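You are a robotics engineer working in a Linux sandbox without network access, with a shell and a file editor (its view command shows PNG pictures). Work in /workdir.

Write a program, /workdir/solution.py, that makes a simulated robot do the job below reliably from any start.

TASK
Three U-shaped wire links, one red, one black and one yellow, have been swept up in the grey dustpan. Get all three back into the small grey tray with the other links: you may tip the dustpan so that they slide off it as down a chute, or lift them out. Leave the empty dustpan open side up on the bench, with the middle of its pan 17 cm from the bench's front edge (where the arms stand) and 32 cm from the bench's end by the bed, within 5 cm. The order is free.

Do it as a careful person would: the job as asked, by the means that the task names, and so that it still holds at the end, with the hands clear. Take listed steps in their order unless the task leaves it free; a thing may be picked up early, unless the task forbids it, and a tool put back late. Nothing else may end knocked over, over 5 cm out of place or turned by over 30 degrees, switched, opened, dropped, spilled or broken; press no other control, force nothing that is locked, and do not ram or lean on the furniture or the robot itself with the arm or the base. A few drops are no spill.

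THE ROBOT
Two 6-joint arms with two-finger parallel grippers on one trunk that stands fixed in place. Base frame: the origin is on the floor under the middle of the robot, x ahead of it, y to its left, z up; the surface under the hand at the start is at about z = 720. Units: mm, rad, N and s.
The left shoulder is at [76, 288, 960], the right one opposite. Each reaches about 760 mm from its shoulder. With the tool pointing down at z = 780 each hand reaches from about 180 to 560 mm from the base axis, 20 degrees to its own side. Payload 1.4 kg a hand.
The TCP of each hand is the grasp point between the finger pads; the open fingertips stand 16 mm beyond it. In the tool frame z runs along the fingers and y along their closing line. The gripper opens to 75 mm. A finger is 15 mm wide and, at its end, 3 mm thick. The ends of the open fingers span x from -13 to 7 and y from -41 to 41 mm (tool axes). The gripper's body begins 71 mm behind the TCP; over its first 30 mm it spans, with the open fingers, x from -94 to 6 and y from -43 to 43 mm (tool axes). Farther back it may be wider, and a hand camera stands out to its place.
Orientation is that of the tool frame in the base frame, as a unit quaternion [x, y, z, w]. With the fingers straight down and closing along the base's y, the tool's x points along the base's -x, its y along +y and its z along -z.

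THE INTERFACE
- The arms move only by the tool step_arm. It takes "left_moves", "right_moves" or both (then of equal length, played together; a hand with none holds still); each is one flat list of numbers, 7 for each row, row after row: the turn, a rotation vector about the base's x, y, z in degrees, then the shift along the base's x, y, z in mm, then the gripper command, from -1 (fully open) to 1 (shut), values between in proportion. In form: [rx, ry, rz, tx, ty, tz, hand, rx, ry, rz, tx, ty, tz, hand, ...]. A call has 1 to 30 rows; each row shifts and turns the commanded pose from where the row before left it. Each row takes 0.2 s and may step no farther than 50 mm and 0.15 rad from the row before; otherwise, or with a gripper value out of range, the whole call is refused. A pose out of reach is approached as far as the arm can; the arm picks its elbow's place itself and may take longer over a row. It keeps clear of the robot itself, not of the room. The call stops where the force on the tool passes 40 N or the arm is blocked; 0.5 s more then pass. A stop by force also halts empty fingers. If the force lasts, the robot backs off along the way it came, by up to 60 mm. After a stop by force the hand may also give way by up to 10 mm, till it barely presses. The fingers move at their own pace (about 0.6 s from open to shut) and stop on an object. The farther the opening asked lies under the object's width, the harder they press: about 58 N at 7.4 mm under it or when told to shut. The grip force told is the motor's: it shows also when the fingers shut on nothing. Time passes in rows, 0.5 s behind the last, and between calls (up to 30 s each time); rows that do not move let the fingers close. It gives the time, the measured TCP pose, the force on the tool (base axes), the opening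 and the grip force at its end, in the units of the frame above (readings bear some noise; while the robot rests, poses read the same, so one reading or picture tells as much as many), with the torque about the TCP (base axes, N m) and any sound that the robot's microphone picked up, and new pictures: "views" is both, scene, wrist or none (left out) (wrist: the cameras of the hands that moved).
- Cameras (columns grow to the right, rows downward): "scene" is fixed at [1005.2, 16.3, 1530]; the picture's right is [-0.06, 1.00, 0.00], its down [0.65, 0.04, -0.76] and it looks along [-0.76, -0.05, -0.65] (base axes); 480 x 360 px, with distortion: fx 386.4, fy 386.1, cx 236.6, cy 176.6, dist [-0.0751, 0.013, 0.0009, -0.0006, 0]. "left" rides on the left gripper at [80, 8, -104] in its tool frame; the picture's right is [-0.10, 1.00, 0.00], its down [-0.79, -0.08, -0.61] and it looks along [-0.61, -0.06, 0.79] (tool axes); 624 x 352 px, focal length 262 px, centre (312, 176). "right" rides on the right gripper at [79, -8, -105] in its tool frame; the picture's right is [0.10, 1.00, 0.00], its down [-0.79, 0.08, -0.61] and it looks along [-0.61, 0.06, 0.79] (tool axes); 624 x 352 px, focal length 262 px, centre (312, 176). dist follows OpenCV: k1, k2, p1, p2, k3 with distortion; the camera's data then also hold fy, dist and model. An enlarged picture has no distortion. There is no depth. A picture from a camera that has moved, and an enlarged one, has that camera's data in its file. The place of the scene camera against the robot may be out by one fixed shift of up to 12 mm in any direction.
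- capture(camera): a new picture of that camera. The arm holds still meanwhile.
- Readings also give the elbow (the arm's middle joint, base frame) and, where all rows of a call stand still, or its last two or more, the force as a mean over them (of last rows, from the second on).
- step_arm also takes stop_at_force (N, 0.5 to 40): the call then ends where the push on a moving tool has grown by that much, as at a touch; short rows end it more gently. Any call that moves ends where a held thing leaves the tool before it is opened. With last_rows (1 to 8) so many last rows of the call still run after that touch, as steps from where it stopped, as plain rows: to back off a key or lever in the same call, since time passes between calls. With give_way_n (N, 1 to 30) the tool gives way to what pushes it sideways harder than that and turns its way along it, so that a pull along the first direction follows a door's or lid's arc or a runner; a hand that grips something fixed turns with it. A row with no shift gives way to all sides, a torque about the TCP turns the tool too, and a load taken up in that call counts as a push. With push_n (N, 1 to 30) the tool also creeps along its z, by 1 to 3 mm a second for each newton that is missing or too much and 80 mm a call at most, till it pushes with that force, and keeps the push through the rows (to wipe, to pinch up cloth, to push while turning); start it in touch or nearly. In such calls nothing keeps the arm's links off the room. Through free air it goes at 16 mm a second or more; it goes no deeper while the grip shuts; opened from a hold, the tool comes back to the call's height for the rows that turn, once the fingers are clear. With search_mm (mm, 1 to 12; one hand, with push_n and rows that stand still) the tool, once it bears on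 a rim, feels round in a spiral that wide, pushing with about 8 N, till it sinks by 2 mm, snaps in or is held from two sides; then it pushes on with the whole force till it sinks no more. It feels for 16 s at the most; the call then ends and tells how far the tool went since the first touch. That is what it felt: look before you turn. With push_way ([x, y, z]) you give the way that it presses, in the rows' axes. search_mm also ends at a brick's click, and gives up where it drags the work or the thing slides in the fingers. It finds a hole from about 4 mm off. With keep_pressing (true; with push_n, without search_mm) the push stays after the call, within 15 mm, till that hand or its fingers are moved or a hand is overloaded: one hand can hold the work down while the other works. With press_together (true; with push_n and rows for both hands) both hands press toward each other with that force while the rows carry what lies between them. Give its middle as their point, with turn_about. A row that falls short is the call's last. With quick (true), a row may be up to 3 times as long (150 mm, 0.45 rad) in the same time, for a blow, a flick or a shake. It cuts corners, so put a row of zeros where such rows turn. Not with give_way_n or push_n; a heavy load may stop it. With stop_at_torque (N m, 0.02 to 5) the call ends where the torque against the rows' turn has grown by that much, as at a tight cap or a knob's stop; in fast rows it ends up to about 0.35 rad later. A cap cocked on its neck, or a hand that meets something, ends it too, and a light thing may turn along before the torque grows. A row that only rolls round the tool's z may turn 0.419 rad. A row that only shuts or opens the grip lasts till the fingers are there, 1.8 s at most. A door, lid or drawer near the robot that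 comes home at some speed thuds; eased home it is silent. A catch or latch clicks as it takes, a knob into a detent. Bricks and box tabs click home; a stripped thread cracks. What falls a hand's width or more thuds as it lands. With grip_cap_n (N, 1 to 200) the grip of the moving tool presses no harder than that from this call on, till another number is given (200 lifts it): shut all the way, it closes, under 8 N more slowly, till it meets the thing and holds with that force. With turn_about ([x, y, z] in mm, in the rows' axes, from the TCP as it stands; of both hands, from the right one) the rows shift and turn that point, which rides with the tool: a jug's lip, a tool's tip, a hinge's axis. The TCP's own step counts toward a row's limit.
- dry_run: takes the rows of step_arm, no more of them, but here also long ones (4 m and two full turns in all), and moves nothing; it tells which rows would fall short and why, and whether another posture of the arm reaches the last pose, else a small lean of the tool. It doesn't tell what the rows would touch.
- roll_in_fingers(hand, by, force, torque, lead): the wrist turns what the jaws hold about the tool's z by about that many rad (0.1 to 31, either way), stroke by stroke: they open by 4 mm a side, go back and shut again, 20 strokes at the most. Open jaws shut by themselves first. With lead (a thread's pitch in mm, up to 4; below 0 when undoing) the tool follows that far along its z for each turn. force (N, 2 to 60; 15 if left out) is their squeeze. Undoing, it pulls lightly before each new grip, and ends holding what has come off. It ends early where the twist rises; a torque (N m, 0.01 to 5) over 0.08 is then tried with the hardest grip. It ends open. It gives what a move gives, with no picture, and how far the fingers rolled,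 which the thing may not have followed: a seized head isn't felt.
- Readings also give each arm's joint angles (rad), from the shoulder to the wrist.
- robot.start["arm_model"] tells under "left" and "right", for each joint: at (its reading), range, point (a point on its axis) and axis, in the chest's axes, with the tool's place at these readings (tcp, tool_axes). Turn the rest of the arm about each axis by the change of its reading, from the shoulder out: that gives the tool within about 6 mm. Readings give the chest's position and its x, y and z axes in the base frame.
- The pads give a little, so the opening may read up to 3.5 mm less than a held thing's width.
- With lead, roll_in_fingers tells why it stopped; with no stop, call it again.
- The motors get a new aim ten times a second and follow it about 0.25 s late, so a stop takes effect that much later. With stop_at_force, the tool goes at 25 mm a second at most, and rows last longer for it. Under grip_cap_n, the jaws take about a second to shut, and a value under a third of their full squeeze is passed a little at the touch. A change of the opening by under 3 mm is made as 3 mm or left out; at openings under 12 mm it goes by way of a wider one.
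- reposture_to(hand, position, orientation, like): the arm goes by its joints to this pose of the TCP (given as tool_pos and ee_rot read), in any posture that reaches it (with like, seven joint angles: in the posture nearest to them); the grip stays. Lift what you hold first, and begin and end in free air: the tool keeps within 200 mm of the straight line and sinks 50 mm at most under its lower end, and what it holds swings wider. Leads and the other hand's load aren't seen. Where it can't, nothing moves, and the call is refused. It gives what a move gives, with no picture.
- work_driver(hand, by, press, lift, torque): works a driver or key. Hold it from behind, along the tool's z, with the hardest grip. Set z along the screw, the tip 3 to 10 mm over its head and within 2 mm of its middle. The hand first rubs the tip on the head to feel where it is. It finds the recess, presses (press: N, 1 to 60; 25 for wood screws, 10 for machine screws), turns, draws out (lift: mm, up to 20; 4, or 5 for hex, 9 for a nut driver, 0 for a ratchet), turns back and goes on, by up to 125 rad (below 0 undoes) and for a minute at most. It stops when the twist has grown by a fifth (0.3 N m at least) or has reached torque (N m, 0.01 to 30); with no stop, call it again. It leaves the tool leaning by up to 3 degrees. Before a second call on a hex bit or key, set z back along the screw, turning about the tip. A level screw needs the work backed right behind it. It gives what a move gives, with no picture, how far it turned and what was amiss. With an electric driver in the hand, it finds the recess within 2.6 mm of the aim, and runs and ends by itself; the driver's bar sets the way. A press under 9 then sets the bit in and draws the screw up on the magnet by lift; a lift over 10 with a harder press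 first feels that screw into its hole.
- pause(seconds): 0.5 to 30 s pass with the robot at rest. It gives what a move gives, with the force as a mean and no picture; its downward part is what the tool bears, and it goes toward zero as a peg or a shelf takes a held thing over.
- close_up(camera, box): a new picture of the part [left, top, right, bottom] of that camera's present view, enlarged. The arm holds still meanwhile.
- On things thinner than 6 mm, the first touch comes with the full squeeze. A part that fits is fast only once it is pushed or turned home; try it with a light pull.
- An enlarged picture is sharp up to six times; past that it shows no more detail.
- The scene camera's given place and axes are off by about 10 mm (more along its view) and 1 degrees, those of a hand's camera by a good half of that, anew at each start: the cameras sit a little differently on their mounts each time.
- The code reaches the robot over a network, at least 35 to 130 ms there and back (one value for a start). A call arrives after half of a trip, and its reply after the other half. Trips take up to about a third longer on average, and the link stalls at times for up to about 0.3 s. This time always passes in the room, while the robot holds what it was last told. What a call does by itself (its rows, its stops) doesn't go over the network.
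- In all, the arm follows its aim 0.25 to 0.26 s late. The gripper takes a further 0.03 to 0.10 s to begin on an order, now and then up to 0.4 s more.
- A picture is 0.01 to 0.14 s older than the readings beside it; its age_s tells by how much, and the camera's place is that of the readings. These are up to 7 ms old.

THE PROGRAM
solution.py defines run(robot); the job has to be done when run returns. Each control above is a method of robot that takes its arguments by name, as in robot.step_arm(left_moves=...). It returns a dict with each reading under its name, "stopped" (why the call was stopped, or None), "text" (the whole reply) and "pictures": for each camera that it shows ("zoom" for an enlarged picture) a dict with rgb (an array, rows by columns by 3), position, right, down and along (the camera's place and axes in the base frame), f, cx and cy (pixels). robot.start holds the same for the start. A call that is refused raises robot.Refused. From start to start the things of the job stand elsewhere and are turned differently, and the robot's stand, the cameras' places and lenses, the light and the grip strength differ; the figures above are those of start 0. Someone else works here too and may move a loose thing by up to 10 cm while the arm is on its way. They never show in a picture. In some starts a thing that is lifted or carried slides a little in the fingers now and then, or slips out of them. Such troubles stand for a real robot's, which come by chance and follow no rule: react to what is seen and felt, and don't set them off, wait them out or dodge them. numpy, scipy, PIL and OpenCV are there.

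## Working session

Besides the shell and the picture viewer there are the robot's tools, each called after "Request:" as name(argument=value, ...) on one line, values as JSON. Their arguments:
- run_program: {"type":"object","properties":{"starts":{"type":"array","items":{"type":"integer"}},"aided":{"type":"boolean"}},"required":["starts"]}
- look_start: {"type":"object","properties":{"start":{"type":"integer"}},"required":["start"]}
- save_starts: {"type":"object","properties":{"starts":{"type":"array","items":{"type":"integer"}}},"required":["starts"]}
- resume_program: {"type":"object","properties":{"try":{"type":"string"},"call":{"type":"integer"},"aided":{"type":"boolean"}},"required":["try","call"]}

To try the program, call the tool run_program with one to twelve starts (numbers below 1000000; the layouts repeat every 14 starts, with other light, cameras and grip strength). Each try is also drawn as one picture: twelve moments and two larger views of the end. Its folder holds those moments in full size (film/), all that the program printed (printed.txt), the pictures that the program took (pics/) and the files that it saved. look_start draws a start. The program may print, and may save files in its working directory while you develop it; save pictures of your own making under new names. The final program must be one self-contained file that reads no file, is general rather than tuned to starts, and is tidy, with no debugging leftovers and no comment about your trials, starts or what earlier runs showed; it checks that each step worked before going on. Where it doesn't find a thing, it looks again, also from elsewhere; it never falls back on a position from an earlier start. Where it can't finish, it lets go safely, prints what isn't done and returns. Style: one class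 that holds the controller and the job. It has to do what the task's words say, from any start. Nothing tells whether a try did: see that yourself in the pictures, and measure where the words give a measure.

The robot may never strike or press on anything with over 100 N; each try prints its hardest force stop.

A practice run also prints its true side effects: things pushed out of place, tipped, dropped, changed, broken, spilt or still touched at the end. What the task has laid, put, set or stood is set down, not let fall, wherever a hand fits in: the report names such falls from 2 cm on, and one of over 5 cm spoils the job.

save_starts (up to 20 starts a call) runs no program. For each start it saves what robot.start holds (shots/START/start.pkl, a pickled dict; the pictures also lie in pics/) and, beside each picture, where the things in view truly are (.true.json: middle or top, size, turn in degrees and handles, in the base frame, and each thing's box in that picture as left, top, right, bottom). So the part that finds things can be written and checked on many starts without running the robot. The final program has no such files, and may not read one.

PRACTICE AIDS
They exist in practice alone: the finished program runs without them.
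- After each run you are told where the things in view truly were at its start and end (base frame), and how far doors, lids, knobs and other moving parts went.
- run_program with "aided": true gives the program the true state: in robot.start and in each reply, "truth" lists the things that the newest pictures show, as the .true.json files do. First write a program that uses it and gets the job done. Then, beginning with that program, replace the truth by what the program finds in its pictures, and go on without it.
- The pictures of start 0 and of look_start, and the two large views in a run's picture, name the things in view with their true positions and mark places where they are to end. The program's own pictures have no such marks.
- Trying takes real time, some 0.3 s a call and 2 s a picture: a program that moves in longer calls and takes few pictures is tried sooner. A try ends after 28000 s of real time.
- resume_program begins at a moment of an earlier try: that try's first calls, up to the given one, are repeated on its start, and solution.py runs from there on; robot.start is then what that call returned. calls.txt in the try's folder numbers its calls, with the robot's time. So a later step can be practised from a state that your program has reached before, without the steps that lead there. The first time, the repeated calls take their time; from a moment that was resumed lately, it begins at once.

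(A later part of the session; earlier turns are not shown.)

```bash
cd /workdir; ls; ls dev runs; cat dev/mk.sh; wc -l dev/core.py; sed -n 1,420p dev/core.py
```

```text
dev
pics
runs
shots
solution.py
start0
dev:
an1.py
core.py
core_v1.py
ctl.py
ed.py
hook.py
kin.py
lg.py
mk.sh
o1.py
sheet.py
t1.py
t2.py
t3.py
t4.py
t5.py
t6.py
t7.py
t8.py
t9.py
vis.py
x_dry.py
xbase.py

runs:
005_start1
005_start10
005_start2
005_start7
006_start0
007_start1
007_start2
007_start3
007_start4
007_start5
007_start6
008_start0
009_start10
009_start3
009_start4
009_start5
009_start6
009_start7
009_start8
009_start9
#!/bin/bash
cd /workdir; cat dev/core.py dev/hook.py > solution.py; python -c "import ast;ast.parse(open('solution.py').read())"
1047 dev/core.py
"""Lifts the red, black and yellow links out of the dustpan into the tray, then puts the dustpan in its place.

The scene camera gives the plan of the bench; all places are kept in its frame. Near a thing, a hand's camera fits
that thing's outline and so finds where the fingertips truly are. Links travel low, with the hand upright. Where no
hand reaches both link and tray, one hand sets the link down within reach of the other. Units: mm, rad, N.
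"""
from collections import Counter

import cv2
import numpy as np
from scipy import ndimage
from scipy.spatial import KDTree
from scipy.spatial.transform import Rotation

HANDS = ("right", "left")
OTHER = dict(right="left", left="right")
COLOURS = ("yellow", "black", "red")
UP = np.array([0.0, 0.0, 1.0])
BENCH_Z = 720.0
TRIM_WIDTH = 18.0  # the light strip round the bench
ROUNDS = 30  # of looking and doing, before the job is given up
GOAL = np.array([170.0, 320.0])  # the pan's middle from the front edge and from the end by the bed

# Things in their own frames: origin on the bench under the middle, x toward the pan's lip or along the tray.
PAN = dict(back=-107.0, knee=-56.0, lip=64.5, nose=100.0, front=110.5, side=122.5, high=52.0, low=5.5, sill=5.0)
HANDLE = dict(root=np.array([-135.0, 0, 47]), butt=np.array([-215.0, 0, 54]), hold=np.array([-165.0, 0, 49.5]),
              radius=11.6)
TRAY = dict(end=85.0, side=60.0, high=22.0, taper=0.8)
FLOOR = 3.5  # of the pan and of the tray
# The middle line of a link's insulation, from one copper end round the bend, which lies toward +x.
HALF_LINK = np.array([[-6.5, 5.3], [-2, 5.4], [3, 6.3], [8.3, 6.7], [11.7, 5.8], [14.1, 3.4], [15, 0]])
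LIKELY, SURE = 0.45, 0.6  # scores of a match with a link
LINK = np.r_[HALF_LINK, HALF_LINK[-2::-1] * [1, -1]]

JOINTS = [0, 1, 3, 4, 5, 6]  # the readings that belong to real joints
FRICTION_LAG = np.array([4, 12, 9, 6, 3, 6]) * 1e-3  # how far each joint trails its aim
TIP = np.array([-1.0, 0, 16])  # the middle of the fingers' ends, tool axes
TIP_CORNER = np.array([6.0, 1.5, 16])  # the corner of a shut finger that its camera sees, tool axes
FULL_GAP, PICK_GAP, DROP_GAP, HANDLE_GAP = 75.0, 36.0, 25.0, 58.0
# Ways to take a link across its width: opening, shift along the closing line, turn from square, and cost.
GRASPS = [(PICK_GAP, 0, 0, 0), (29, 0, 0, 2), (23, 0, 0, 5), (PICK_GAP, 5, 0, 4), (PICK_GAP, -5, 0, 4), (46, 10, 0, 7),
          (46, -10, 0, 7), (PICK_GAP, 0, 0.35, 5), (PICK_GAP, 0, -0.35, 5), (42, 0, 0.6, 9), (42, 0, -0.6, 9)]
PLATE_X = 164.0  # the robot keeps its hands ahead of this, off its own base plate
PARK = dict(right=np.array([275.0, -320, 960]), left=np.array([275.0, 320, 960]))
LOOKOUTS = (("right", [330, -200, 950]), ("left", [330, 170, 950]), ("right", [310, -370, 980]),
            ("left", [310, 360, 930]), ("right", [330, -30, 930]))


class Setback(Exception):
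    """A step did not work out; the job goes on from a fresh look at the bench."""


def rot(vector):
    return cv2.Rodrigues(np.asarray(vector, float))[0]


def rotvec(matrix):
    return Rotation.from_matrix(matrix).as_rotvec()


def wrap(angle, period=2 * np.pi):
    return (angle + period / 2) % period - period / 2


def upright(yaw):
    """The tool pointing down, with its camera looking along yaw."""
    return rot(yaw * UP) @ np.diag([-1.0, 1, -1])


def plate_limit(yaws):
    """The least x for the fingertips of an upright hand, whose camera and rail stand out toward the robot."""
    return PLATE_X + np.maximum(100 * np.cos(yaws) + 14 * np.abs(np.sin(yaws)), 65)


def lattice(xs, ys, z=0.0):
    return np.stack(np.meshgrid(xs, ys, [z], indexing="ij"), -1)[:, :, 0]


def to_base(pose, points):
    """The places of points on a thing that stands at pose = (x, y, yaw)."""
    return np.asarray(points, float) @ rot(pose[2] * UP).T + [pose[0], pose[1], BENCH_Z]


def to_thing(pose, points):
    return (np.asarray(points, float) - [pose[0], pose[1], BENCH_Z]) @ rot(pose[2] * UP)


def strung(corners, spacing=5.0):
    """Points along a chain of straight lines."""
    corners = np.asarray(corners, float)
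    return np.concatenate([np.linspace(a, b, int(np.linalg.norm(b - a) / spacing) + 2)
                           for a, b in zip(corners, corners[1:])])


def make_view(picture):
    """A picture without distortion, with its camera and the mask of the pixels that may be used."""
    rgb = np.asarray(picture["rgb"]).astype(np.float32)
    f, cx, cy = picture["f"], picture["cx"], picture["cy"]
    usable = np.ones(rgb.shape[:2], np.float32)
    if picture.get("dist") is not None:
        lens = np.array([[f, 0, cx], [0, picture.get("fy", f), cy], [0, 0, 1.0]])
        ideal = np.array([[f, 0, cx], [0, f, cy], [0, 0, 1.0]])
        rgb, usable = (cv2.undistort(im, lens, np.asarray(picture["dist"], float), None, ideal) for im in (rgb, usable))
    axes = Rotation.from_matrix([picture["right"], picture["down"], picture["along"]]).as_matrix()
    return dict(rgb=rgb, usable=usable, eye=np.array(picture["position"], float), axes=axes, f=f,
                centre=np.array([cx, cy]) - 0.5)


def project(view, points):
    local = (np.asarray(points, float) - view["eye"]) @ view["axes"].T
    return view["centre"] + view["f"] * local[..., :2] / np.maximum(local[..., 2:], 1.0)


def sample(image, pixels):
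    grid = np.clip(pixels, -1e4, 1e4).astype(np.float32).reshape(-1, pixels.shape[-2], 2)
    found = cv2.remap(image, grid, None, cv2.INTER_LINEAR, borderValue=0)
    return found.reshape(pixels.shape[:-1] + image.shape[2:])


def lay_out(view, points):
    """The colours at a grid of points, and which of these are in view."""
    pixels = project(view, points)
    return sample(view["rgb"], pixels), sample(view["usable"], pixels) > 0.99


def moved(view, change, pivot):
    """The view with its camera tilted about the pivot by change[:2] and raised by change[2]."""
    turn = rot([change[0], change[1], 0])
    return dict(view, eye=pivot + turn @ (view["eye"] - pivot) + change[2] * UP, axes=view["axes"] @ turn.T)


def hide_fingers(view, tip, turn, gap):
    """Strikes the gripper from the mask of a hand's view."""
    for s in (-1, 1):
        corners = [(x, s * (gap / 2 + y), z) for xs, ys, z in (((-9, 7), (0, 3), 16), ((-60, 4), (0, 25), -65))
                   for x in xs for y in ys]
        hull = cv2.convexHull(np.round(project(view, tip + (corners - TIP) @ turn.T)).astype(np.int32))
        cv2.fillConvexPoly(view["usable"], hull, 0)
        cv2.polylines(view["usable"], [hull], True, 0, 7)
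    view["usable"][int(0.78 * len(view["usable"])):] = 0


def finger_corners(first, second, expected):
    """The two fingertips of the first picture, near the expected pixels. In the second the fingers stand elsewhere."""
    top, bottom = int(expected[:, 1].min()) - 45, int(expected[:, 1].max()) + 45
    dark, clear = (np.log(cv2.GaussianBlur(rgb[top:bottom, :, 0], (0, 0), 0.7) + 10) for rgb in (first, second))
    shade = ndimage.minimum_filter(clear, 3) - dark - np.median(clear - dark) > 0.17
    solid = ndimage.binary_dilation(ndimage.binary_opening(shade, np.ones((4, 4))), mask=shade, iterations=2)
    labels, corners = ndimage.label(solid)[0], []
    for column, row in (expected - [0, top]).astype(int):
        near = labels[row - 25:row + 40, column - 25:column + 25]
        if not near.any():
            return None
        rows, columns = np.nonzero(labels == np.bincount(near[near > 0]).argmax())
        corners.append((columns[rows <= rows.min() + 2].mean(), rows.min() + top))
    return corners


def outline(kind, eye, spacing):
    """Points on those edges of the pan or tray that show from eye (the thing's frame): places, tangents, the ways
    into the greyer side, and their sort: 0 for grey against the bench, 1 for the lip's front, 2 for its back."""
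    lines = []

    def wall(outward, top, foot):
        outward = np.array(outward, float)
        faces_eye = (eye - foot[0]) @ outward > 0
        corners = foot if faces_eye else top
        lines.extend((a, b, (UP if faces_eye else -UP) - outward, 0) for a, b in zip(corners, corners[1:]))

    for s in (-1, 1):
        if kind == "tray":
            levels = [(TRAY["end"] - d, TRAY["side"] - d, z) for d, z in ((0, TRAY["high"]), (TRAY["taper"], 0))]
            wall([0, s, 0], *[[(10 - x, s * y, z), (x - 10, s * y, z)] for x, y, z in levels])
            wall([s, 0, 0], *[[(s * x, 10 - y, z), (s * x, y - 10, z)] for x, y, z in levels])
        else:
            y = s * PAN["side"]
            wall([0, s, 0], pan_rim(s), [(PAN["back"], y, 0), (PAN["nose"], y, 0)])
            wall([-1, 0, 0], *[[(PAN["back"], s * 30, z), (PAN["back"], y, z)] for z in (PAN["high"], 0)])
            across = np.cross(HANDLE["butt"] - HANDLE["root"], eye - HANDLE["root"])
            across *= s * HANDLE["radius"] / np.linalg.norm(across)
            lines.append((HANDLE["root"] + across, HANDLE["butt"] + across, -across, 0))
            lines.append(((PAN["front"], 0, 0.5), (PAN["front"], s * 115, 0.5), -np.eye(3)[0], 1))
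            lines.append(((PAN["lip"], 0, PAN["sill"]), (PAN["lip"], s * 108, PAN["sill"]), -np.eye(3)[0], 2))
    rows = []
    for a, b, inward, sort in lines:
        along = np.subtract(b, a)
        length = np.linalg.norm(along)
        count = max(2, round(length / spacing))
        rows += [np.r_[a + along * (i + 0.5) / count, along / length, inward / np.linalg.norm(inward), sort]
                 for i in range(count)]
    rows = np.array(rows)
    return rows[:, :3], rows[:, 3:6], rows[:, 6:9], rows[:, 9].astype(int)


def pan_rim(side):
    return [(PAN[x], side * PAN["side"], PAN[z]) for x, z in (("back", "high"), ("knee", "high"), ("nose", "low"))]


def likely_poses(view, kind, places, yaws, count):
    """Those few distinct poses, out of the given places and yaws, at which the thing's outline suits the picture."""
    red, green, blue = np.moveaxis(cv2.GaussianBlur(view["rgb"], (0, 0), 1.2) + 6, -1, 0)
    warm, tint = (red - blue) / (red + blue), 1.5 * (2 * green - red - blue) / (2 * green + red + blue)
    grey = np.clip(2.2 - np.hypot(warm + 0.01, tint) / 0.06, 0, 1)
    maps = np.dstack([grey, warm, np.log(red + green + blue), view["usable"]])
    places = places.reshape(-1, 1, 3)
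    middle = sample(maps, project(view, places + lattice([-15, 15], [-15, 15], FLOOR).reshape(-1, 3)))
    places = places[(middle[..., 3] * (1 - middle[..., 0])).mean(1) < 0.55]
    if not len(places):
        return []
    scores = []
    for yaw in yaws:
        points, _, inward, sort = outline(kind, to_thing((*places.mean((0, 1))[:2], yaw), view["eye"]), 20)
        inner, outer = (sample(maps, project(view, places + (points + s * inward) @ rot(yaw * UP).T)) for s in (7, -7))
        warmer, darker = (outer[..., 1] - inner[..., 1]) / 0.12, (inner[..., 2] - outer[..., 2]) / 0.6
        step = np.clip(np.choose(sort, [np.maximum(np.abs(warmer), 0.6 * darker), warmer, darker]), -1, 1)
        step = np.where(sort == 1, 0.7 * step, inner[..., 0] * (step + 0.5) - 0.5) - 0.25
        scores.append((step * (inner[..., 3] * outer[..., 3] > 0.99)).sum(1))
    scores, poses = np.array(scores), []
    while len(poses) < count and scores.max() > 0:
        turn, place = np.unravel_index(scores.argmax(), scores.shape)
        poses.append(np.r_[places[place, 0, :2], yaws[turn]])
        scores[np.ix_(np.abs(wrap(yaws - yaws[turn])) < 0.2,
                      np.linalg.norm(places - places[place], axis=2)[:, 0] < 14)] = 0
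    return poses


def fit_edges(view, kind, pose, expected, pivot, doubts):
    """Refines a thing's pose on the picture's edges, and with it the camera's tilt about the pivot and its height.
    The doubts are those of the expected place and yaw, and of that tilt and height."""
    rgb = cv2.GaussianBlur(view["rgb"], (0, 0), 0.8)
    state, prior, doubt = np.r_[pose, 0, 0, 0], np.r_[expected, 0, 0, 0], np.repeat(doubts, [2, 1, 2, 1])
    nudges = np.diag([0.1, 0.1, 1e-3, 1e-3, 1e-3, 0.1])
    contrasts = np.array([[-0.8, 0, 1], [-1.1, 0, 1], [0.2, 0.2, 0.2]])
    scale = view["f"] / np.linalg.norm(view["eye"] - to_base(pose, np.zeros(3)))

    def pixels(state, points):
        return project(moved(view, state[3:], pivot), to_base(state, points))

    for reach in np.maximum(scale * np.array([12, 10, 8, 6, 4, 3, 2.5]), 3):
        points, tangents, inward, sort = outline(kind, to_thing(state, moved(view, state[3:], pivot)["eye"]), 5)
        at = pixels(state, points)
        normal = (pixels(state, points + tangents) - at)[:, ::-1] * [1, -1]
        normal /= np.linalg.norm(normal, axis=1, keepdims=True) + 1e-9
        normal *= np.sign((normal * (pixels(state, points + inward) - at)).sum(1))[:, None]
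        offsets = np.arange(-np.ceil(reach) - 1, np.ceil(reach) + 1.1, 0.25)
        strip = at[:, None] + offsets[:, None] * normal[:, None]
        usable = sample(view["usable"], strip) > 0.99
        seen = usable[:, len(offsets) // 2 - 8:len(offsets) // 2 + 9].all(1)
        profile = np.einsum("nkc,nc->nk", sample(rgb, strip), contrasts[sort])
        rise, offsets = (profile[:, 8:] - profile[:, :-8]) * usable[:, 8:] * usable[:, :-8], offsets[4:-4]
        peak = (rise * (1 - 0.4 * (offsets / reach) ** 2)).argmax(1)
        found = seen & (rise[np.arange(len(peak)), peak] > 4) & (peak > 0) & (peak < len(offsets) - 1)
        if found.sum() < 15:
            return None
        edge, normal, points = (at + offsets[peak, None] * normal)[found], normal[found], points[found]
        for _ in range(4):
            at = pixels(state, points)
            miss = ((edge - at) * normal).sum(1)
            slopes = np.array([((pixels(state + n, points) - at) * normal).sum(1) / n.sum() for n in nudges]).T
            weight = 0.2 / (1 + (miss / (0.35 * reach)) ** 2) ** 2
            firmness = slopes.T * weight @ slopes + np.diag(doubt ** -2.0)
            state = state + np.linalg.solve(firmness, slopes.T * weight @ miss + (prior - state) / doubt ** 2)
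    hits = (np.abs(miss) < max(1.5, 1.5 * scale)).sum()
    return dict(pose=state[:3], change=state[3:], share=hits / seen.sum(),
                merit=2 * hits - seen.sum() - np.sum(((state - prior) / doubt) ** 2),
                spread=np.sqrt(np.diag(np.linalg.inv(firmness))))


def best_fit(view, kind, poses, pivot, doubts, expected=None):
    fits = [fit_edges(view, kind, pose, pose if expected is None else expected, pivot, doubts) for pose in poses]
    return max((fit for fit in fits if fit and fit["share"] > 0.65), key=lambda fit: fit["merit"], default=None)


def find_corner(view):
    """The bench's corner between the front edge and the end by the bed, as a pose with x across the bench."""
    def strip(turn, across, along, axis):
        points = to_base((0, 0, turn), lattice(*((across, along) if axis == 0 else (along, across))))
        rgb, usable = (np.moveaxis(a, axis, 0) for a in lay_out(view, points))
        red = ndimage.uniform_filter(np.log(rgb[..., 0] + 8), 3)
        ridge = np.clip(red[7:-7] - np.maximum(red[:-14], red[14:]), -0.05, 0.15) / 0.15
        wooden = (rgb[..., 0] > 1.15 * rgb[..., 2]) & (rgb[..., 0] < 2.6 * rgb[..., 2])
        score = ndimage.uniform_filter1d((ridge * (usable[:-14] & usable[14:] & wooden[7:-7])).mean(1), 3)
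        return score.max(), across[7 + score.argmax()]

    (front_score, front), turn = max((strip(t, np.arange(40, 360, 2.5), np.arange(-520, 520, 5), 0), t)
                                     for t in np.arange(-0.35, 0.35, 0.007))
    (end_score, end), slant = max((strip(turn + t, np.arange(-850, -250, 2.5), front + np.arange(20, 330, 5), 1), t)
                                  for t in np.arange(-0.042, 0.043, 0.014))
    if min(front_score, end_score) < 0.25:
        return None
    end += (front + GOAL[0]) * slant
    return np.r_[to_base((0, 0, turn), [front - TRIM_WIDTH / 2, end - TRIM_WIDTH / 2, 0])[:2], turn]


def thin_marks(rgb, colour):
    """How much each pixel of a layout at 1 mm stands out as wire of that colour, from 0 to 1."""
    red, green, blue = np.moveaxis(rgb + 8, -1, 0)
    strengths = ((red - green - 1.5 * np.maximum(green - blue, 0)) / (red + green) / 0.25,
                 (np.minimum(red, green) - blue) / 55, -np.log(np.maximum(red, blue)) / 0.55)
    disc = cv2.getStructuringElement(cv2.MORPH_ELLIPSE, (7, 7))
    red, yellow, dark = (np.clip(cv2.morphologyEx(strength, cv2.MORPH_TOPHAT, disc), 0, 1) for strength in strengths)
    return dict(red=red, yellow=yellow, black=dark * (1 - np.maximum(red, yellow)))[colour]


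def link_pattern(yaw):
    """Weights, at 1 mm, that add up marks on a link so turned and take off those beside it."""
    line = strung(LINK, 0.5) @ rot(yaw * UP)[:2, :2].T
    cells = lattice(np.arange(-23, 24), np.arange(-23, 24))[..., None, :2]
    away = np.linalg.norm(cells - line, axis=-1).min(-1)
    wire, beside = np.clip(1.6 - away, 0, 1), (away > 3) & (away < 5.5)
    return (wire / wire.sum() - beside / beside.sum()).astype(np.float32)


LINK_YAWS = np.radians(np.arange(0, 360, 7.5))
LINK_PATTERNS = [link_pattern(yaw) for yaw in LINK_YAWS]


def find_link(view, colour, middle, radius, taken):
    """The best match for a link near the middle, on its level: the pose, and a score from 0 to 1 that is cut near
    the taken places."""
    steps = np.arange(-radius - 20, radius + 21, 1.0)
    points = lattice(steps, steps, 1.5) + middle
    rgb, usable = lay_out(view, points)
    marks = thin_marks(rgb, colour) * ndimage.binary_erosion(usable, iterations=2)
    scores = np.array([cv2.filter2D(marks, -1, pattern, borderType=cv2.BORDER_CONSTANT) for pattern in LINK_PATTERNS])
    scores *= np.where(KDTree(taken).query(points[..., :2], distance_upper_bound=10)[0] < 10, 0.75, 1.0)
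    turn, row, column = np.unravel_index(scores.argmax(), scores.shape)
    near = scores[np.arange(turn - 2, turn + 3) % len(scores), max(row - 2, 0):row + 3, max(column - 2, 0):column + 3]
    weights = np.maximum(near.max((1, 2)) - 0.85 * near.max(), 1e-9)
    yaw = LINK_YAWS[turn] + LINK_YAWS[1] * np.average(np.arange(-2, 3), weights=weights)
    return np.r_[points[row, column, :2], yaw], float(near.max())


def tray_contents(view, tray):
    """Points, in the tray's frame, at which something lies on its floor."""
    points = lattice(np.arange(-84, 85), np.arange(-59, 60), FLOOR + 1.5)
    rgb, usable = lay_out(view, to_base(tray, points))
    plain = cv2.medianBlur(np.clip(rgb, 0, 255).astype(np.uint8), 15).astype(np.float32)
    odd = np.abs(cv2.GaussianBlur(np.log((rgb + 8) / (plain + 8)), (0, 0), 0.7)).max(2) > 0.085
    eye = to_thing(tray, view["eye"])
    at_rim = points + (eye - points) * (TRAY["high"] - points[..., 2:]) / (eye[2] - points[..., 2:])
    labels, _ = ndimage.label(odd & usable & in_tray(points, 7) & in_tray(at_rim, 6))
    sizes = np.bincount(labels.ravel())
    return points[(labels > 0) & (sizes[labels] >= 10)][::3]


def in_tray(points, margin=0.0):
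    return (np.abs(points[..., 0]) < TRAY["end"] - margin) & (np.abs(points[..., 1]) < TRAY["side"] - margin)


def in_pan(points, margin=0.0):
    return ((points[..., 0] > PAN["back"] + margin) & (points[..., 0] < PAN["front"] - margin)
            & (np.abs(points[..., 1]) < PAN["side"] - margin))


def finger_room(obstacles, places, yaws, gap, length=0.0):
    """The least distance from the obstacles' tops to fingers that stand at each place and yaw and hold a thing so
    long. The fingers widen upward and slant away from their camera."""
    height = np.maximum(obstacles[:, 2] - places[:, None, 2], 0)
    offset = obstacles[:, :2] - places[:, None, :2]
    cos, sin = np.cos(yaws)[:, None], np.sin(yaws)[:, None]
    ahead, aside = offset[..., 0] * cos + offset[..., 1] * sin, offset[..., 1] * cos - offset[..., 0] * sin
    ahead = np.maximum(ahead - np.maximum(9 + 0.6 * height, length / 2), -ahead - max(8, length / 2))
    aside = np.abs(aside) - gap / 2 - 3 - 0.27 * height
    apart = np.hypot(np.maximum(ahead, 0), np.maximum(aside, 0)) + np.minimum(np.maximum(ahead, aside), 0)
    return apart.min(1)


class LinkReturner:
    """The controller of both arms, and the job."""

    def __init__(self, robot):
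        self.robot, self.state = robot, robot.start
        self.arms = {hand: self.read_arm(hand) for hand in HANDS}
        self.aim = {hand: self.reading(hand) for hand in HANDS}  # the commanded pose
        self.aim_lost = dict.fromkeys(HANDS, False)
        self.opening = dict.fromkeys(HANDS, FULL_GAP)
        self.mount = dict.fromkeys(HANDS)  # how far each camera sits from its given place, tool axes
        self.shift = {hand: np.zeros(3) for hand in HANDS}  # from the fingertips as read to where they are
        self.twist = {hand: np.eye(3) for hand in HANDS}
        self.fixed_at = dict.fromkeys(HANDS)  # the pose at which shift and twist were last measured
        self.things = dict(pan=None, tray=None)
        self.corner = None
        self.links = dict.fromkeys(COLOURS)
        self.last_seen = {}
        self.searches = Counter()  # for each link that is lost, how often the hands have looked for it
        self.failures = Counter()  # for each link and hand
        self.contents = np.zeros((0, 3))  # what lies in the tray now, and what did at first, in its frame
        self.first_contents = None

    # ---- The arms

    def read_arm(self, hand):
        model = self.state["arm_model"][hand]
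        chest, axes = np.array(self.state["chest position"]), np.array(self.state["chest axes"]).T
        at, limits, points, directions = (np.array(model[key])[JOINTS] for key in ("at", "range", "point", "axis"))
        return dict(at=at, limits=limits, points=points @ axes.T + chest, axes=directions @ axes.T,
                    tcp=axes @ model["tcp"] + chest, turn=axes @ np.array(model["tool_axes"]).T)

    def reading(self, hand):
        return np.array(self.state[hand + "_tool_pos"]), Rotation.from_quat(self.state[hand + "_ee_rot"]).as_matrix()

    def gap(self, hand):
        return self.state[hand + "_finger_gap"]

    def tip(self, hand):
        """Where the fingertips are, and how the tool is turned."""
        tcp, turn = self.reading(hand)
        return tcp + turn @ TIP + self.shift[hand], self.twist[hand] @ turn

    def forward(self, hand, angles):
        """The TCP's place and turn at these joint angles, and the joints' points and axes."""
        arm, turn, offset, points, axes = self.arms[hand], np.eye(3), np.zeros(3), [], []
        for point, axis, angle in zip(arm["points"], arm["axes"], angles - arm["at"]):
            points.append(turn @ point + offset)
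            axes.append(turn @ axis)
            step = rot(axis * angle)
            offset, turn = offset + turn @ (point - step @ point), turn @ step
        return turn @ arm["tcp"] + offset, turn @ arm["turn"], np.array(points), np.array(axes)
```

```bash
cd /workdir; sed -n 420,760p dev/core.py
```

```text
    def inverse(self, hand, tcp, turn, angles=None):
        """The joint angles for a pose, near the given ones or else in the usual posture."""
        arm = self.arms[hand]
        if angles is None:
            angles = arm["at"].copy()
            now, then = ((point - arm["points"][0])[:2] for point in (arm["points"][3], tcp - 43 * turn[:, 0]))
            angles[0] += arm["axes"][0, 2] * wrap(np.arctan2(*then[::-1]) - np.arctan2(*now[::-1]))
            _, facing, _, axes = self.forward(hand, angles)
            angles[5] = wrap(angles[5] + rotvec(turn @ facing.T) @ axes[5])
        for _ in range(80):
            place, facing, points, axes = self.forward(hand, angles)
            error = np.r_[tcp - place, 200 * rotvec(turn @ facing.T)]
            if np.linalg.norm(error) < 0.05:
                return angles
            slopes = np.r_[np.cross(axes, place - points).T, 200 * axes.T]
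            step = np.linalg.solve(slopes.T @ slopes + 25 * np.eye(6), slopes.T @ error)
            angles = np.clip(angles + step / max(1, np.abs(step).max() / 0.4), *arm["limits"].T)
        raise Setback(f"the {hand} hand can't reach {np.round(tcp)}")

    def strain(self, hand, places, yaws, slack=0.0):
        """How awkward it is to stand upright with the fingertips at each place and yaw; infinite out of reach."""
        base, shoulder = self.arms[hand]["points"][:2]
        places = places - self.shift[hand]
        yaws = yaws - rotvec(self.twist[hand])[2]
        wrist = places[..., :2] + 42 * np.stack([np.cos(yaws), np.sin(yaws)], -1) - base[:2]
        radius = np.linalg.norm(wrist, axis=-1)
        stretch = np.hypot(radius - np.linalg.norm((shoulder - base)[:2]), places[..., 2] + 256 - shoulder[2])
        roll = np.degrees(np.abs(wrap(yaws - np.arctan2(wrist[..., 1], wrist[..., 0]))))
        inner = np.minimum(radius, np.linalg.norm(places[..., :2] - base[:2], axis=-1))
        clear = places[..., 0] - plate_limit(yaws)
        strain = np.maximum([(stretch - 440) / 10, (roll - 70) / 15, (220 - inner) / 15, (20 - clear) / 3], 0).sum(0)
        reached = (stretch < 488 + slack) & (roll < 106 + slack / 3) & (inner > 160 - slack) & (clear > 12 - slack / 2)
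        return np.where(reached, strain, np.inf)

    def send(self, hand, poses, **options):
        """Plays commanded poses, one a row."""
        rows, grip = [], float(np.clip(1 - 2 * self.opening[hand] / FULL_GAP, -1, 1))
        last = self.aim[hand]
        for tcp, turn in poses:
            rows += [*map(float, np.degrees(rotvec(turn @ last[1].T))), *map(float, tcp - last[0]), grip]
            last = tcp, turn
        try:
            self.state = self.robot.step_arm(**{hand + "_moves": rows}, **options)
        except self.robot.Refused as refusal:
            raise Setback(f"a move was refused: {refusal}")
        self.aim[hand] = last
        if self.state["stopped"] or "out of reach" in self.state["text"]:
            self.aim[hand], self.aim_lost[hand] = self.reading(hand), not self.state["stopped"]
        if self.state["stopped"]:
            raise Setback(self.state["stopped"])

    def move(self, hand, place, yaw=None, step=25.0, touching=False):
        """Takes the fingertips along a straight line, bent only to keep off the robot's base plate. Each joint is led
        by the lag that its friction gives it."""
        turn = self.twist[hand].T @ (self.tip(hand)[1] if yaw is None else upright(yaw))
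        goal = place - self.shift[hand] - turn @ TIP
        start = self.reading(hand)
        first = self.inverse(hand, *start, np.array(self.state[hand + "_joint angles"])[JOINTS])
        last = self.inverse(hand, goal, turn)
        lead = self.inverse(hand, *self.aim[hand], first) - first
        count = int(max(np.linalg.norm(goal - start[0]) / step, np.abs(last - first).max() / 0.07,
                        np.linalg.norm(rotvec(turn @ start[1].T)) / 0.08)) + 3
        poses, angles, passed = [], first, first
        for part in np.arange(1, count + 1) / count:
            part = 0.4 * part + 0.3 * (1 - np.cos(np.pi * part))
            tcp, facing = start[0] + part * (goal - start[0]), self.forward(hand, first + part * (last - first))[1]
            least = plate_limit(np.arctan2(-facing[1, 0], -facing[0, 0])) + 10
            tcp[0] += np.clip(least - tcp[0], 0, 150 * min(part, 1 - part))
            angles = self.inverse(hand, tcp, facing, angles)
            moving = np.abs(angles - passed) > 0.0015
            lead = np.where(moving, np.sign(angles - passed) * FRICTION_LAG, lead)
            passed = np.where(moving, angles, passed)
            poses.append(self.forward(hand, angles + lead)[:2])
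        for i in range(0, count, 30):
            self.send(hand, poses[i:i + 30])
        if not touching:
            self.refresh_aim(hand, angles, lead)
        if np.linalg.norm(self.tip(hand)[0] - place) > 25:
            raise Setback(f"the {hand} hand doesn't get to {np.round(place)}")

    def refresh_aim(self, hand, angles, lead):
        """After a move through free air, what the joints miss tells of an error in the aim as it is kept here."""
        miss = self.inverse(hand, *self.reading(hand), angles) - angles
        if self.aim_lost[hand] or np.abs(miss).max() < 0.03:
            self.aim[hand] = self.forward(hand, angles + lead + (1 if self.aim_lost[hand] else 0.25) * miss)[:2]
            self.aim_lost[hand] = False

    def settle(self, hand, place, yaw, within=2.5, step=15.0):
        for _ in range(3):
            self.move(hand, place, yaw, step)
            if np.linalg.norm(self.tip(hand)[0] - place) < within:
                return
        if np.linalg.norm(self.tip(hand)[0] - place) > within + 6:
            raise Setback(f"the {hand} hand doesn't get to {np.round(place)}")

    def nearest_reached(self, hand, place, yaw):
        """The nearest place to the given one, at its height, at which the hand can stand."""
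        steps = np.arange(-140, 141, 4.0)
        offsets = lattice(steps, steps).reshape(-1, 3)
        offsets = offsets[np.isfinite(self.strain(hand, place + offsets, np.full(len(offsets), yaw), 10))]
        if not len(offsets):
            raise Setback(f"the {hand} hand can't get near {np.round(place)}")
        return place + offsets[np.linalg.norm(offsets, axis=1).argmin()]

    def rise(self, hand, z, step=15.0):
        self.move(hand, np.r_[self.tip(hand)[0][:2], z], step=step)

    def grip(self, hand, opening, force=20.0):
        self.opening[hand] = opening
        self.send(hand, [self.aim[hand]] * 2, grip_cap_n=force)

    def park(self, hand):
        """Opens the hand if it is shut, lifts it clear and takes it to its own side."""
        if self.opening[hand] == 0:
            self.grip(hand, max(DROP_GAP, 1.7 * self.gap(hand)))
        place = self.tip(hand)[0]
        if np.linalg.norm(place - PARK[hand]) < 45:
            return
        if place[2] < BENCH_Z + 40:
            self.rise(hand, BENCH_Z + 45)
        if place[2] < BENCH_Z + 85:
            inward = np.r_[self.arms[hand]["points"][0][:2] - place[:2], 0]
            self.move(hand, np.r_[place[:2], BENCH_Z + 95] + inward * 0.03 * (np.linalg.norm(inward) > 420))
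        self.move(hand, PARK[hand], 0.0, step=32)

    # ---- Seeing

    def hand_view(self, hand):
        """A picture from the hand at rest, with its camera where it is believed to be."""
        self.send(hand, [self.aim[hand]], views="wrist")
        view = make_view(self.state["pictures"][hand])
        (tcp, read), (tip, turn) = self.reading(hand), self.tip(hand)
        mount = np.zeros(3) if self.mount[hand] is None else self.mount[hand]
        view["eye"] = tip + turn @ (read.T @ (view["eye"] - tcp) + mount - TIP)
        view["axes"] = view["axes"] @ self.twist[hand].T
        hide_fingers(view, tip, turn, self.gap(hand))
        return view

    def calibrate(self, hand):
        """Finds where the camera sits against the fingers, from their tips at two openings."""
        for offset in ([0, 0, 0], [30, 0, -50], [0, 60, -20], [20, -60, -60], [60, 0, 0]):
            if self.mount[hand] is not None:
                return
            if np.linalg.norm(self.tip(hand)[0] - PARK[hand] - offset) > 20:
                self.move(hand, PARK[hand] + offset, 0.0)
            views, gaps = [], []
            for opening in (FULL_GAP, 22.0):
                self.grip(hand, opening)
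                views.append(self.hand_view(hand))
                gaps.append(self.gap(hand))
            tip, turn = self.tip(hand)
            corners = np.array([(TIP_CORNER + [0, gap / 2, 0]) * [1, s, 1] for gap in gaps for s in (-1, 1)])

            def pixels(mount):
                return project(views[1], tip + (corners - TIP - mount) @ turn.T).ravel()

            seen = [finger_corners(views[i]["rgb"], views[1 - i]["rgb"], pixels(0).reshape(2, 2, 2)[i]) for i in (0, 1)]
            if None in seen:
                continue
            seen, mount = np.array(seen), np.zeros(3)
            for _ in range(5):
                slopes = np.array([pixels(mount + nudge) - pixels(mount) for nudge in np.eye(3)]).T
                mount += np.linalg.lstsq(slopes, seen.ravel() - pixels(mount), rcond=None)[0]
            if np.abs(seen.ravel() - pixels(mount)).max() < 2.5 and np.linalg.norm(mount) < 30:
                self.mount[hand] = mount
        if self.mount[hand] is None:
            raise Setback(f"the {hand} camera doesn't make out the fingertips")

    def locate(self, hand, kind):
        """Fits the pan or the tray in a new picture from the hand. That corrects the hand's pose, or the thing's if
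        it has been moved. Gives the corrected view, and whether the thing was found."""
        view, pose, (tip, turn) = self.hand_view(hand), self.things[kind], self.tip(hand)
        stale, leeway = 1.0, 60.0
        if self.fixed_at[hand] is not None:
            place, facing = self.fixed_at[hand]
            stale = min(1, np.linalg.norm(tip - place) / 400 + np.linalg.norm(rotvec(turn @ facing.T)) / 1.5)
            leeway = 12 + 24 * stale
        camera_doubts = 0.008 + 0.04 * stale, 1.2 + 5 * stale

        def candidates(span, swing):
            steps, yaws = np.arange(-span, span + 1, 6.0), pose[2] + np.arange(-swing, swing + 0.01, 0.05)
            return likely_poses(view, kind, lattice(steps, steps) + to_base(pose, np.zeros(3)), yaws, 3)

        fit = best_fit(view, kind, candidates(48, 0.2) + [pose], tip, (leeway / 2.5, 0.05, *camera_doubts), pose)
        if not fit or fit["share"] < 0.85:
            far = best_fit(view, kind, candidates(150, 0.7), tip, (60, 0.5, *camera_doubts))
            if far and far["spread"][:2].max() < 4 and (not fit or far["merit"] > fit["merit"] + 15):
                fit = far
        if not fit:
            return view, False
        view = moved(view, fit["change"], tip)
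        self.twist[hand] = rot([*fit["change"][:2], 0]) @ self.twist[hand]
        self.shift[hand] = self.shift[hand] + fit["change"][2] * UP
        slide = to_base(pose, to_thing(fit["pose"], tip)) - tip
        swing = wrap(pose[2] - fit["pose"][2])
        if np.linalg.norm(slide) < leeway and abs(swing) < 0.14:
            self.twist[hand] = rot(swing * UP) @ self.twist[hand]
            self.shift[hand] = self.shift[hand] + slide
            view["eye"] = to_base(pose, to_thing(fit["pose"], view["eye"]))
            view["axes"] = view["axes"] @ rot(swing * UP).T
        else:
            self.carry_along(kind, fit["pose"])
        self.fixed_at[hand] = self.tip(hand)
        for other in HANDS:
            if self.fixed_at[other] is None:
                self.shift[other] = self.shift[hand] * [1, 1, 0]
        return view, fit["spread"][:2].max() < 6

    def carry_along(self, kind, pose):
        """Takes a new pose for the pan or the tray, and for the links in it."""
        old, inside = self.things[kind], dict(pan=in_pan, tray=in_tray)[kind]
        for colour, link in self.links.items():
            if link is not None and old is not None and inside(local := to_thing(old, to_base(link, np.zeros(3)))):
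                self.links[colour] = np.r_[to_base(pose, local)[:2], link[2] + pose[2] - old[2]]
        self.things[kind] = pose

    def close_up(self, whole, middle, radius):
        """An enlarged scene picture of the bench round a place."""
        size = np.array(whole["usable"].shape[::-1])
        half = whole["f"] * radius / ((middle - whole["eye"]) @ whole["axes"][2]) * np.array([1, 0.8])
        centre = np.clip(project(whole, middle), half, size - half)
        box = np.clip(np.r_[centre - half, centre + half], 0, np.r_[size, size])
        reply = self.robot.close_up(camera="scene", box=[int(edge) for edge in box])
        return make_view(reply["pictures"]["zoom"])

    def spot_thing(self, view, kind, enlarge):
        """Finds the pan or the tray anywhere on the bench. Gives the view in which it was measured, or None."""
        places = lattice(np.arange(120, 600, 8.0), np.arange(-560, 620, 8.0), BENCH_Z).reshape(-1, 3)
        if kind == "tray" and self.things["pan"] is not None:
            places = places[~in_pan(to_thing(self.things["pan"], places), -30)]
        period, doubts = 2 * np.pi if kind == "pan" else np.pi, (60, 0.5, 1e-5 if enlarge else 0.04, 8)
        poses = likely_poses(view, kind, places, np.arange(0, period, 0.075), 3)
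        fit = best_fit(view, kind, poses, view["eye"], doubts)
        if fit and enlarge:
            middle, radius = ([-40, 0, 10], 200) if kind == "pan" else ([0, 0, 10], 125)
            view = self.close_up(view, to_base(fit["pose"], middle), radius)
            fit = best_fit(view, kind, [fit["pose"]], view["eye"], doubts)
        if not fit or fit["merit"] < 25:
            return None
        # Where the fit has changed the camera's height, the camera slides along its ray to the thing instead.
        view = moved(view, [*fit["change"][:2], 0], view["eye"])
        ray = to_base(fit["pose"], -fit["change"][2] * UP) - view["eye"]
        place = view["eye"] + ray * (BENCH_Z - view["eye"][2]) / ray[2]
        yaw = fit["pose"][2]
        if self.things[kind] is not None:
            yaw = self.things[kind][2] + wrap(yaw - self.things[kind][2], period)
        self.carry_along(kind, np.r_[place[:2], yaw])
        return dict(view, eye=place - ray)

    def survey(self):
        """Finds the bench's corner, the pan, the tray and the three links: with the scene camera, and with the hands'
        cameras what that doesn't show."""
        whole = make_view(self.robot.capture(camera="scene")["pictures"]["scene"])
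        if self.corner is None:
            self.corner = find_corner(whole)
        views = {kind: self.spot_thing(whole, kind, True) for kind in self.things}
        for hand, place in LOOKOUTS:
            if all(views.values()) and self.corner is not None:
                break
            self.look_from_above(hand, np.array(place, float), views)
        if not all(views.values()):
            raise Setback("no camera shows both the dustpan and the tray")
        self.contents = tray_contents(views["tray"], self.things["tray"])
        if self.first_contents is None:
            self.first_contents = self.contents
        for colour in COLOURS:
            if self.links[colour] is not None:
                self.last_seen[colour] = to_base(self.links[colour], np.zeros(3))
            self.links[colour] = self.seek_link(colour, whole, views)
        for colour in COLOURS:
            if self.links[colour] is None and self.searches[colour] < 2:
                self.search_by_hand(colour)

    def look_from_above(self, hand, place, views):
        """Looks with a hand's camera for the corner and for those things that have no view yet."""
        self.calibrate(hand)
        self.move(hand, place, 0.0, step=32)
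        view = self.hand_view(hand)
        for kind in views:
            views[kind] = views[kind] or self.spot_thing(view, kind, False)
        if self.corner is None and views["pan"]:
            view, found = self.locate(hand, "pan")
            self.corner = find_corner(view) if found else None
        self.park(hand)

    def haunts(self, colour):
        """The places round which a link is looked for: where it was, the tray, the pan and the bench between them."""
        pan, tray = to_base(self.things["pan"], [PAN["front"], 0, 0]), to_base(self.things["tray"], np.zeros(3))
        places = [tray, to_base(self.things["pan"], np.zeros(3)), (pan + tray) / 2]
        return [self.last_seen[colour]] * (colour in self.last_seen) + places

    def match_link(self, view, colour, middle, radius):
        """The best match for a link in a view. A match counts for less where another link is known to lie."""
        others = [link[:2] for name, link in self.links.items() if name != colour and link is not None]
        taken = np.vstack([to_base(self.things["tray"], self.first_contents)[:, :2], *others])
        return find_link(view, colour, self.level(middle), radius, taken)

    def seek_link(self, colour, whole, views):
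        """Looks for a link in the views of the pan and the tray, then in close-ups of the bench."""
        matches = [self.match_link(views[kind], colour, self.things[kind], radius)
                   for kind, radius in (("pan", 125), ("tray", 90))]
        if max(score for _, score in matches) < 0.7:
            haunts = self.haunts(colour)
            matches += [self.match_link(self.close_up(whole, middle, 150), colour, middle, 130)
                        for middle in haunts[:-3] + haunts[-1:]]
        link, score = max(matches, key=lambda match: match[1])
        return link if score > SURE else None

    def search_by_hand(self, colour):
        """Looks for a lost link from close above, with the camera first on one side and then on the other."""
        self.searches[colour] += 1
        for place in self.haunts(colour):
            hand = "left" if place[1] > 0 else "right"
            self.calibrate(hand)
            outward = np.arctan2(*(place - self.arms[hand]["points"][0])[1::-1])
            for yaw in (outward - 0.9, outward + 0.9):
                self.move(hand, self.nearest_reached(hand, place + 110 * UP, yaw), yaw, step=32)
                view, _ = self.locate(hand, self.nearest_thing(place))
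                if self.sight_link(colour, view, place, 150, SURE):
                    self.searches[colour] = 0
                    self.park(hand)
                    return
            self.park(hand)

    def sight_link(self, colour, view, place, radius, least):
        """Looks for a link round a place in a hand's view, and notes where it lies. A link that lies on another
        level than that place is measured anew."""
        for _ in range(2):
            z = self.level(place)[2]
            place, score = self.match_link(view, colour, place, radius)
            if score < least:
                return False
            if abs(self.level(place)[2] - z) < 1:
                break
        self.links[colour] = place
        return True

    def nearest_thing(self, place):
        return min(self.things, key=lambda kind: np.linalg.norm(self.things[kind][:2] - place[:2]))
```

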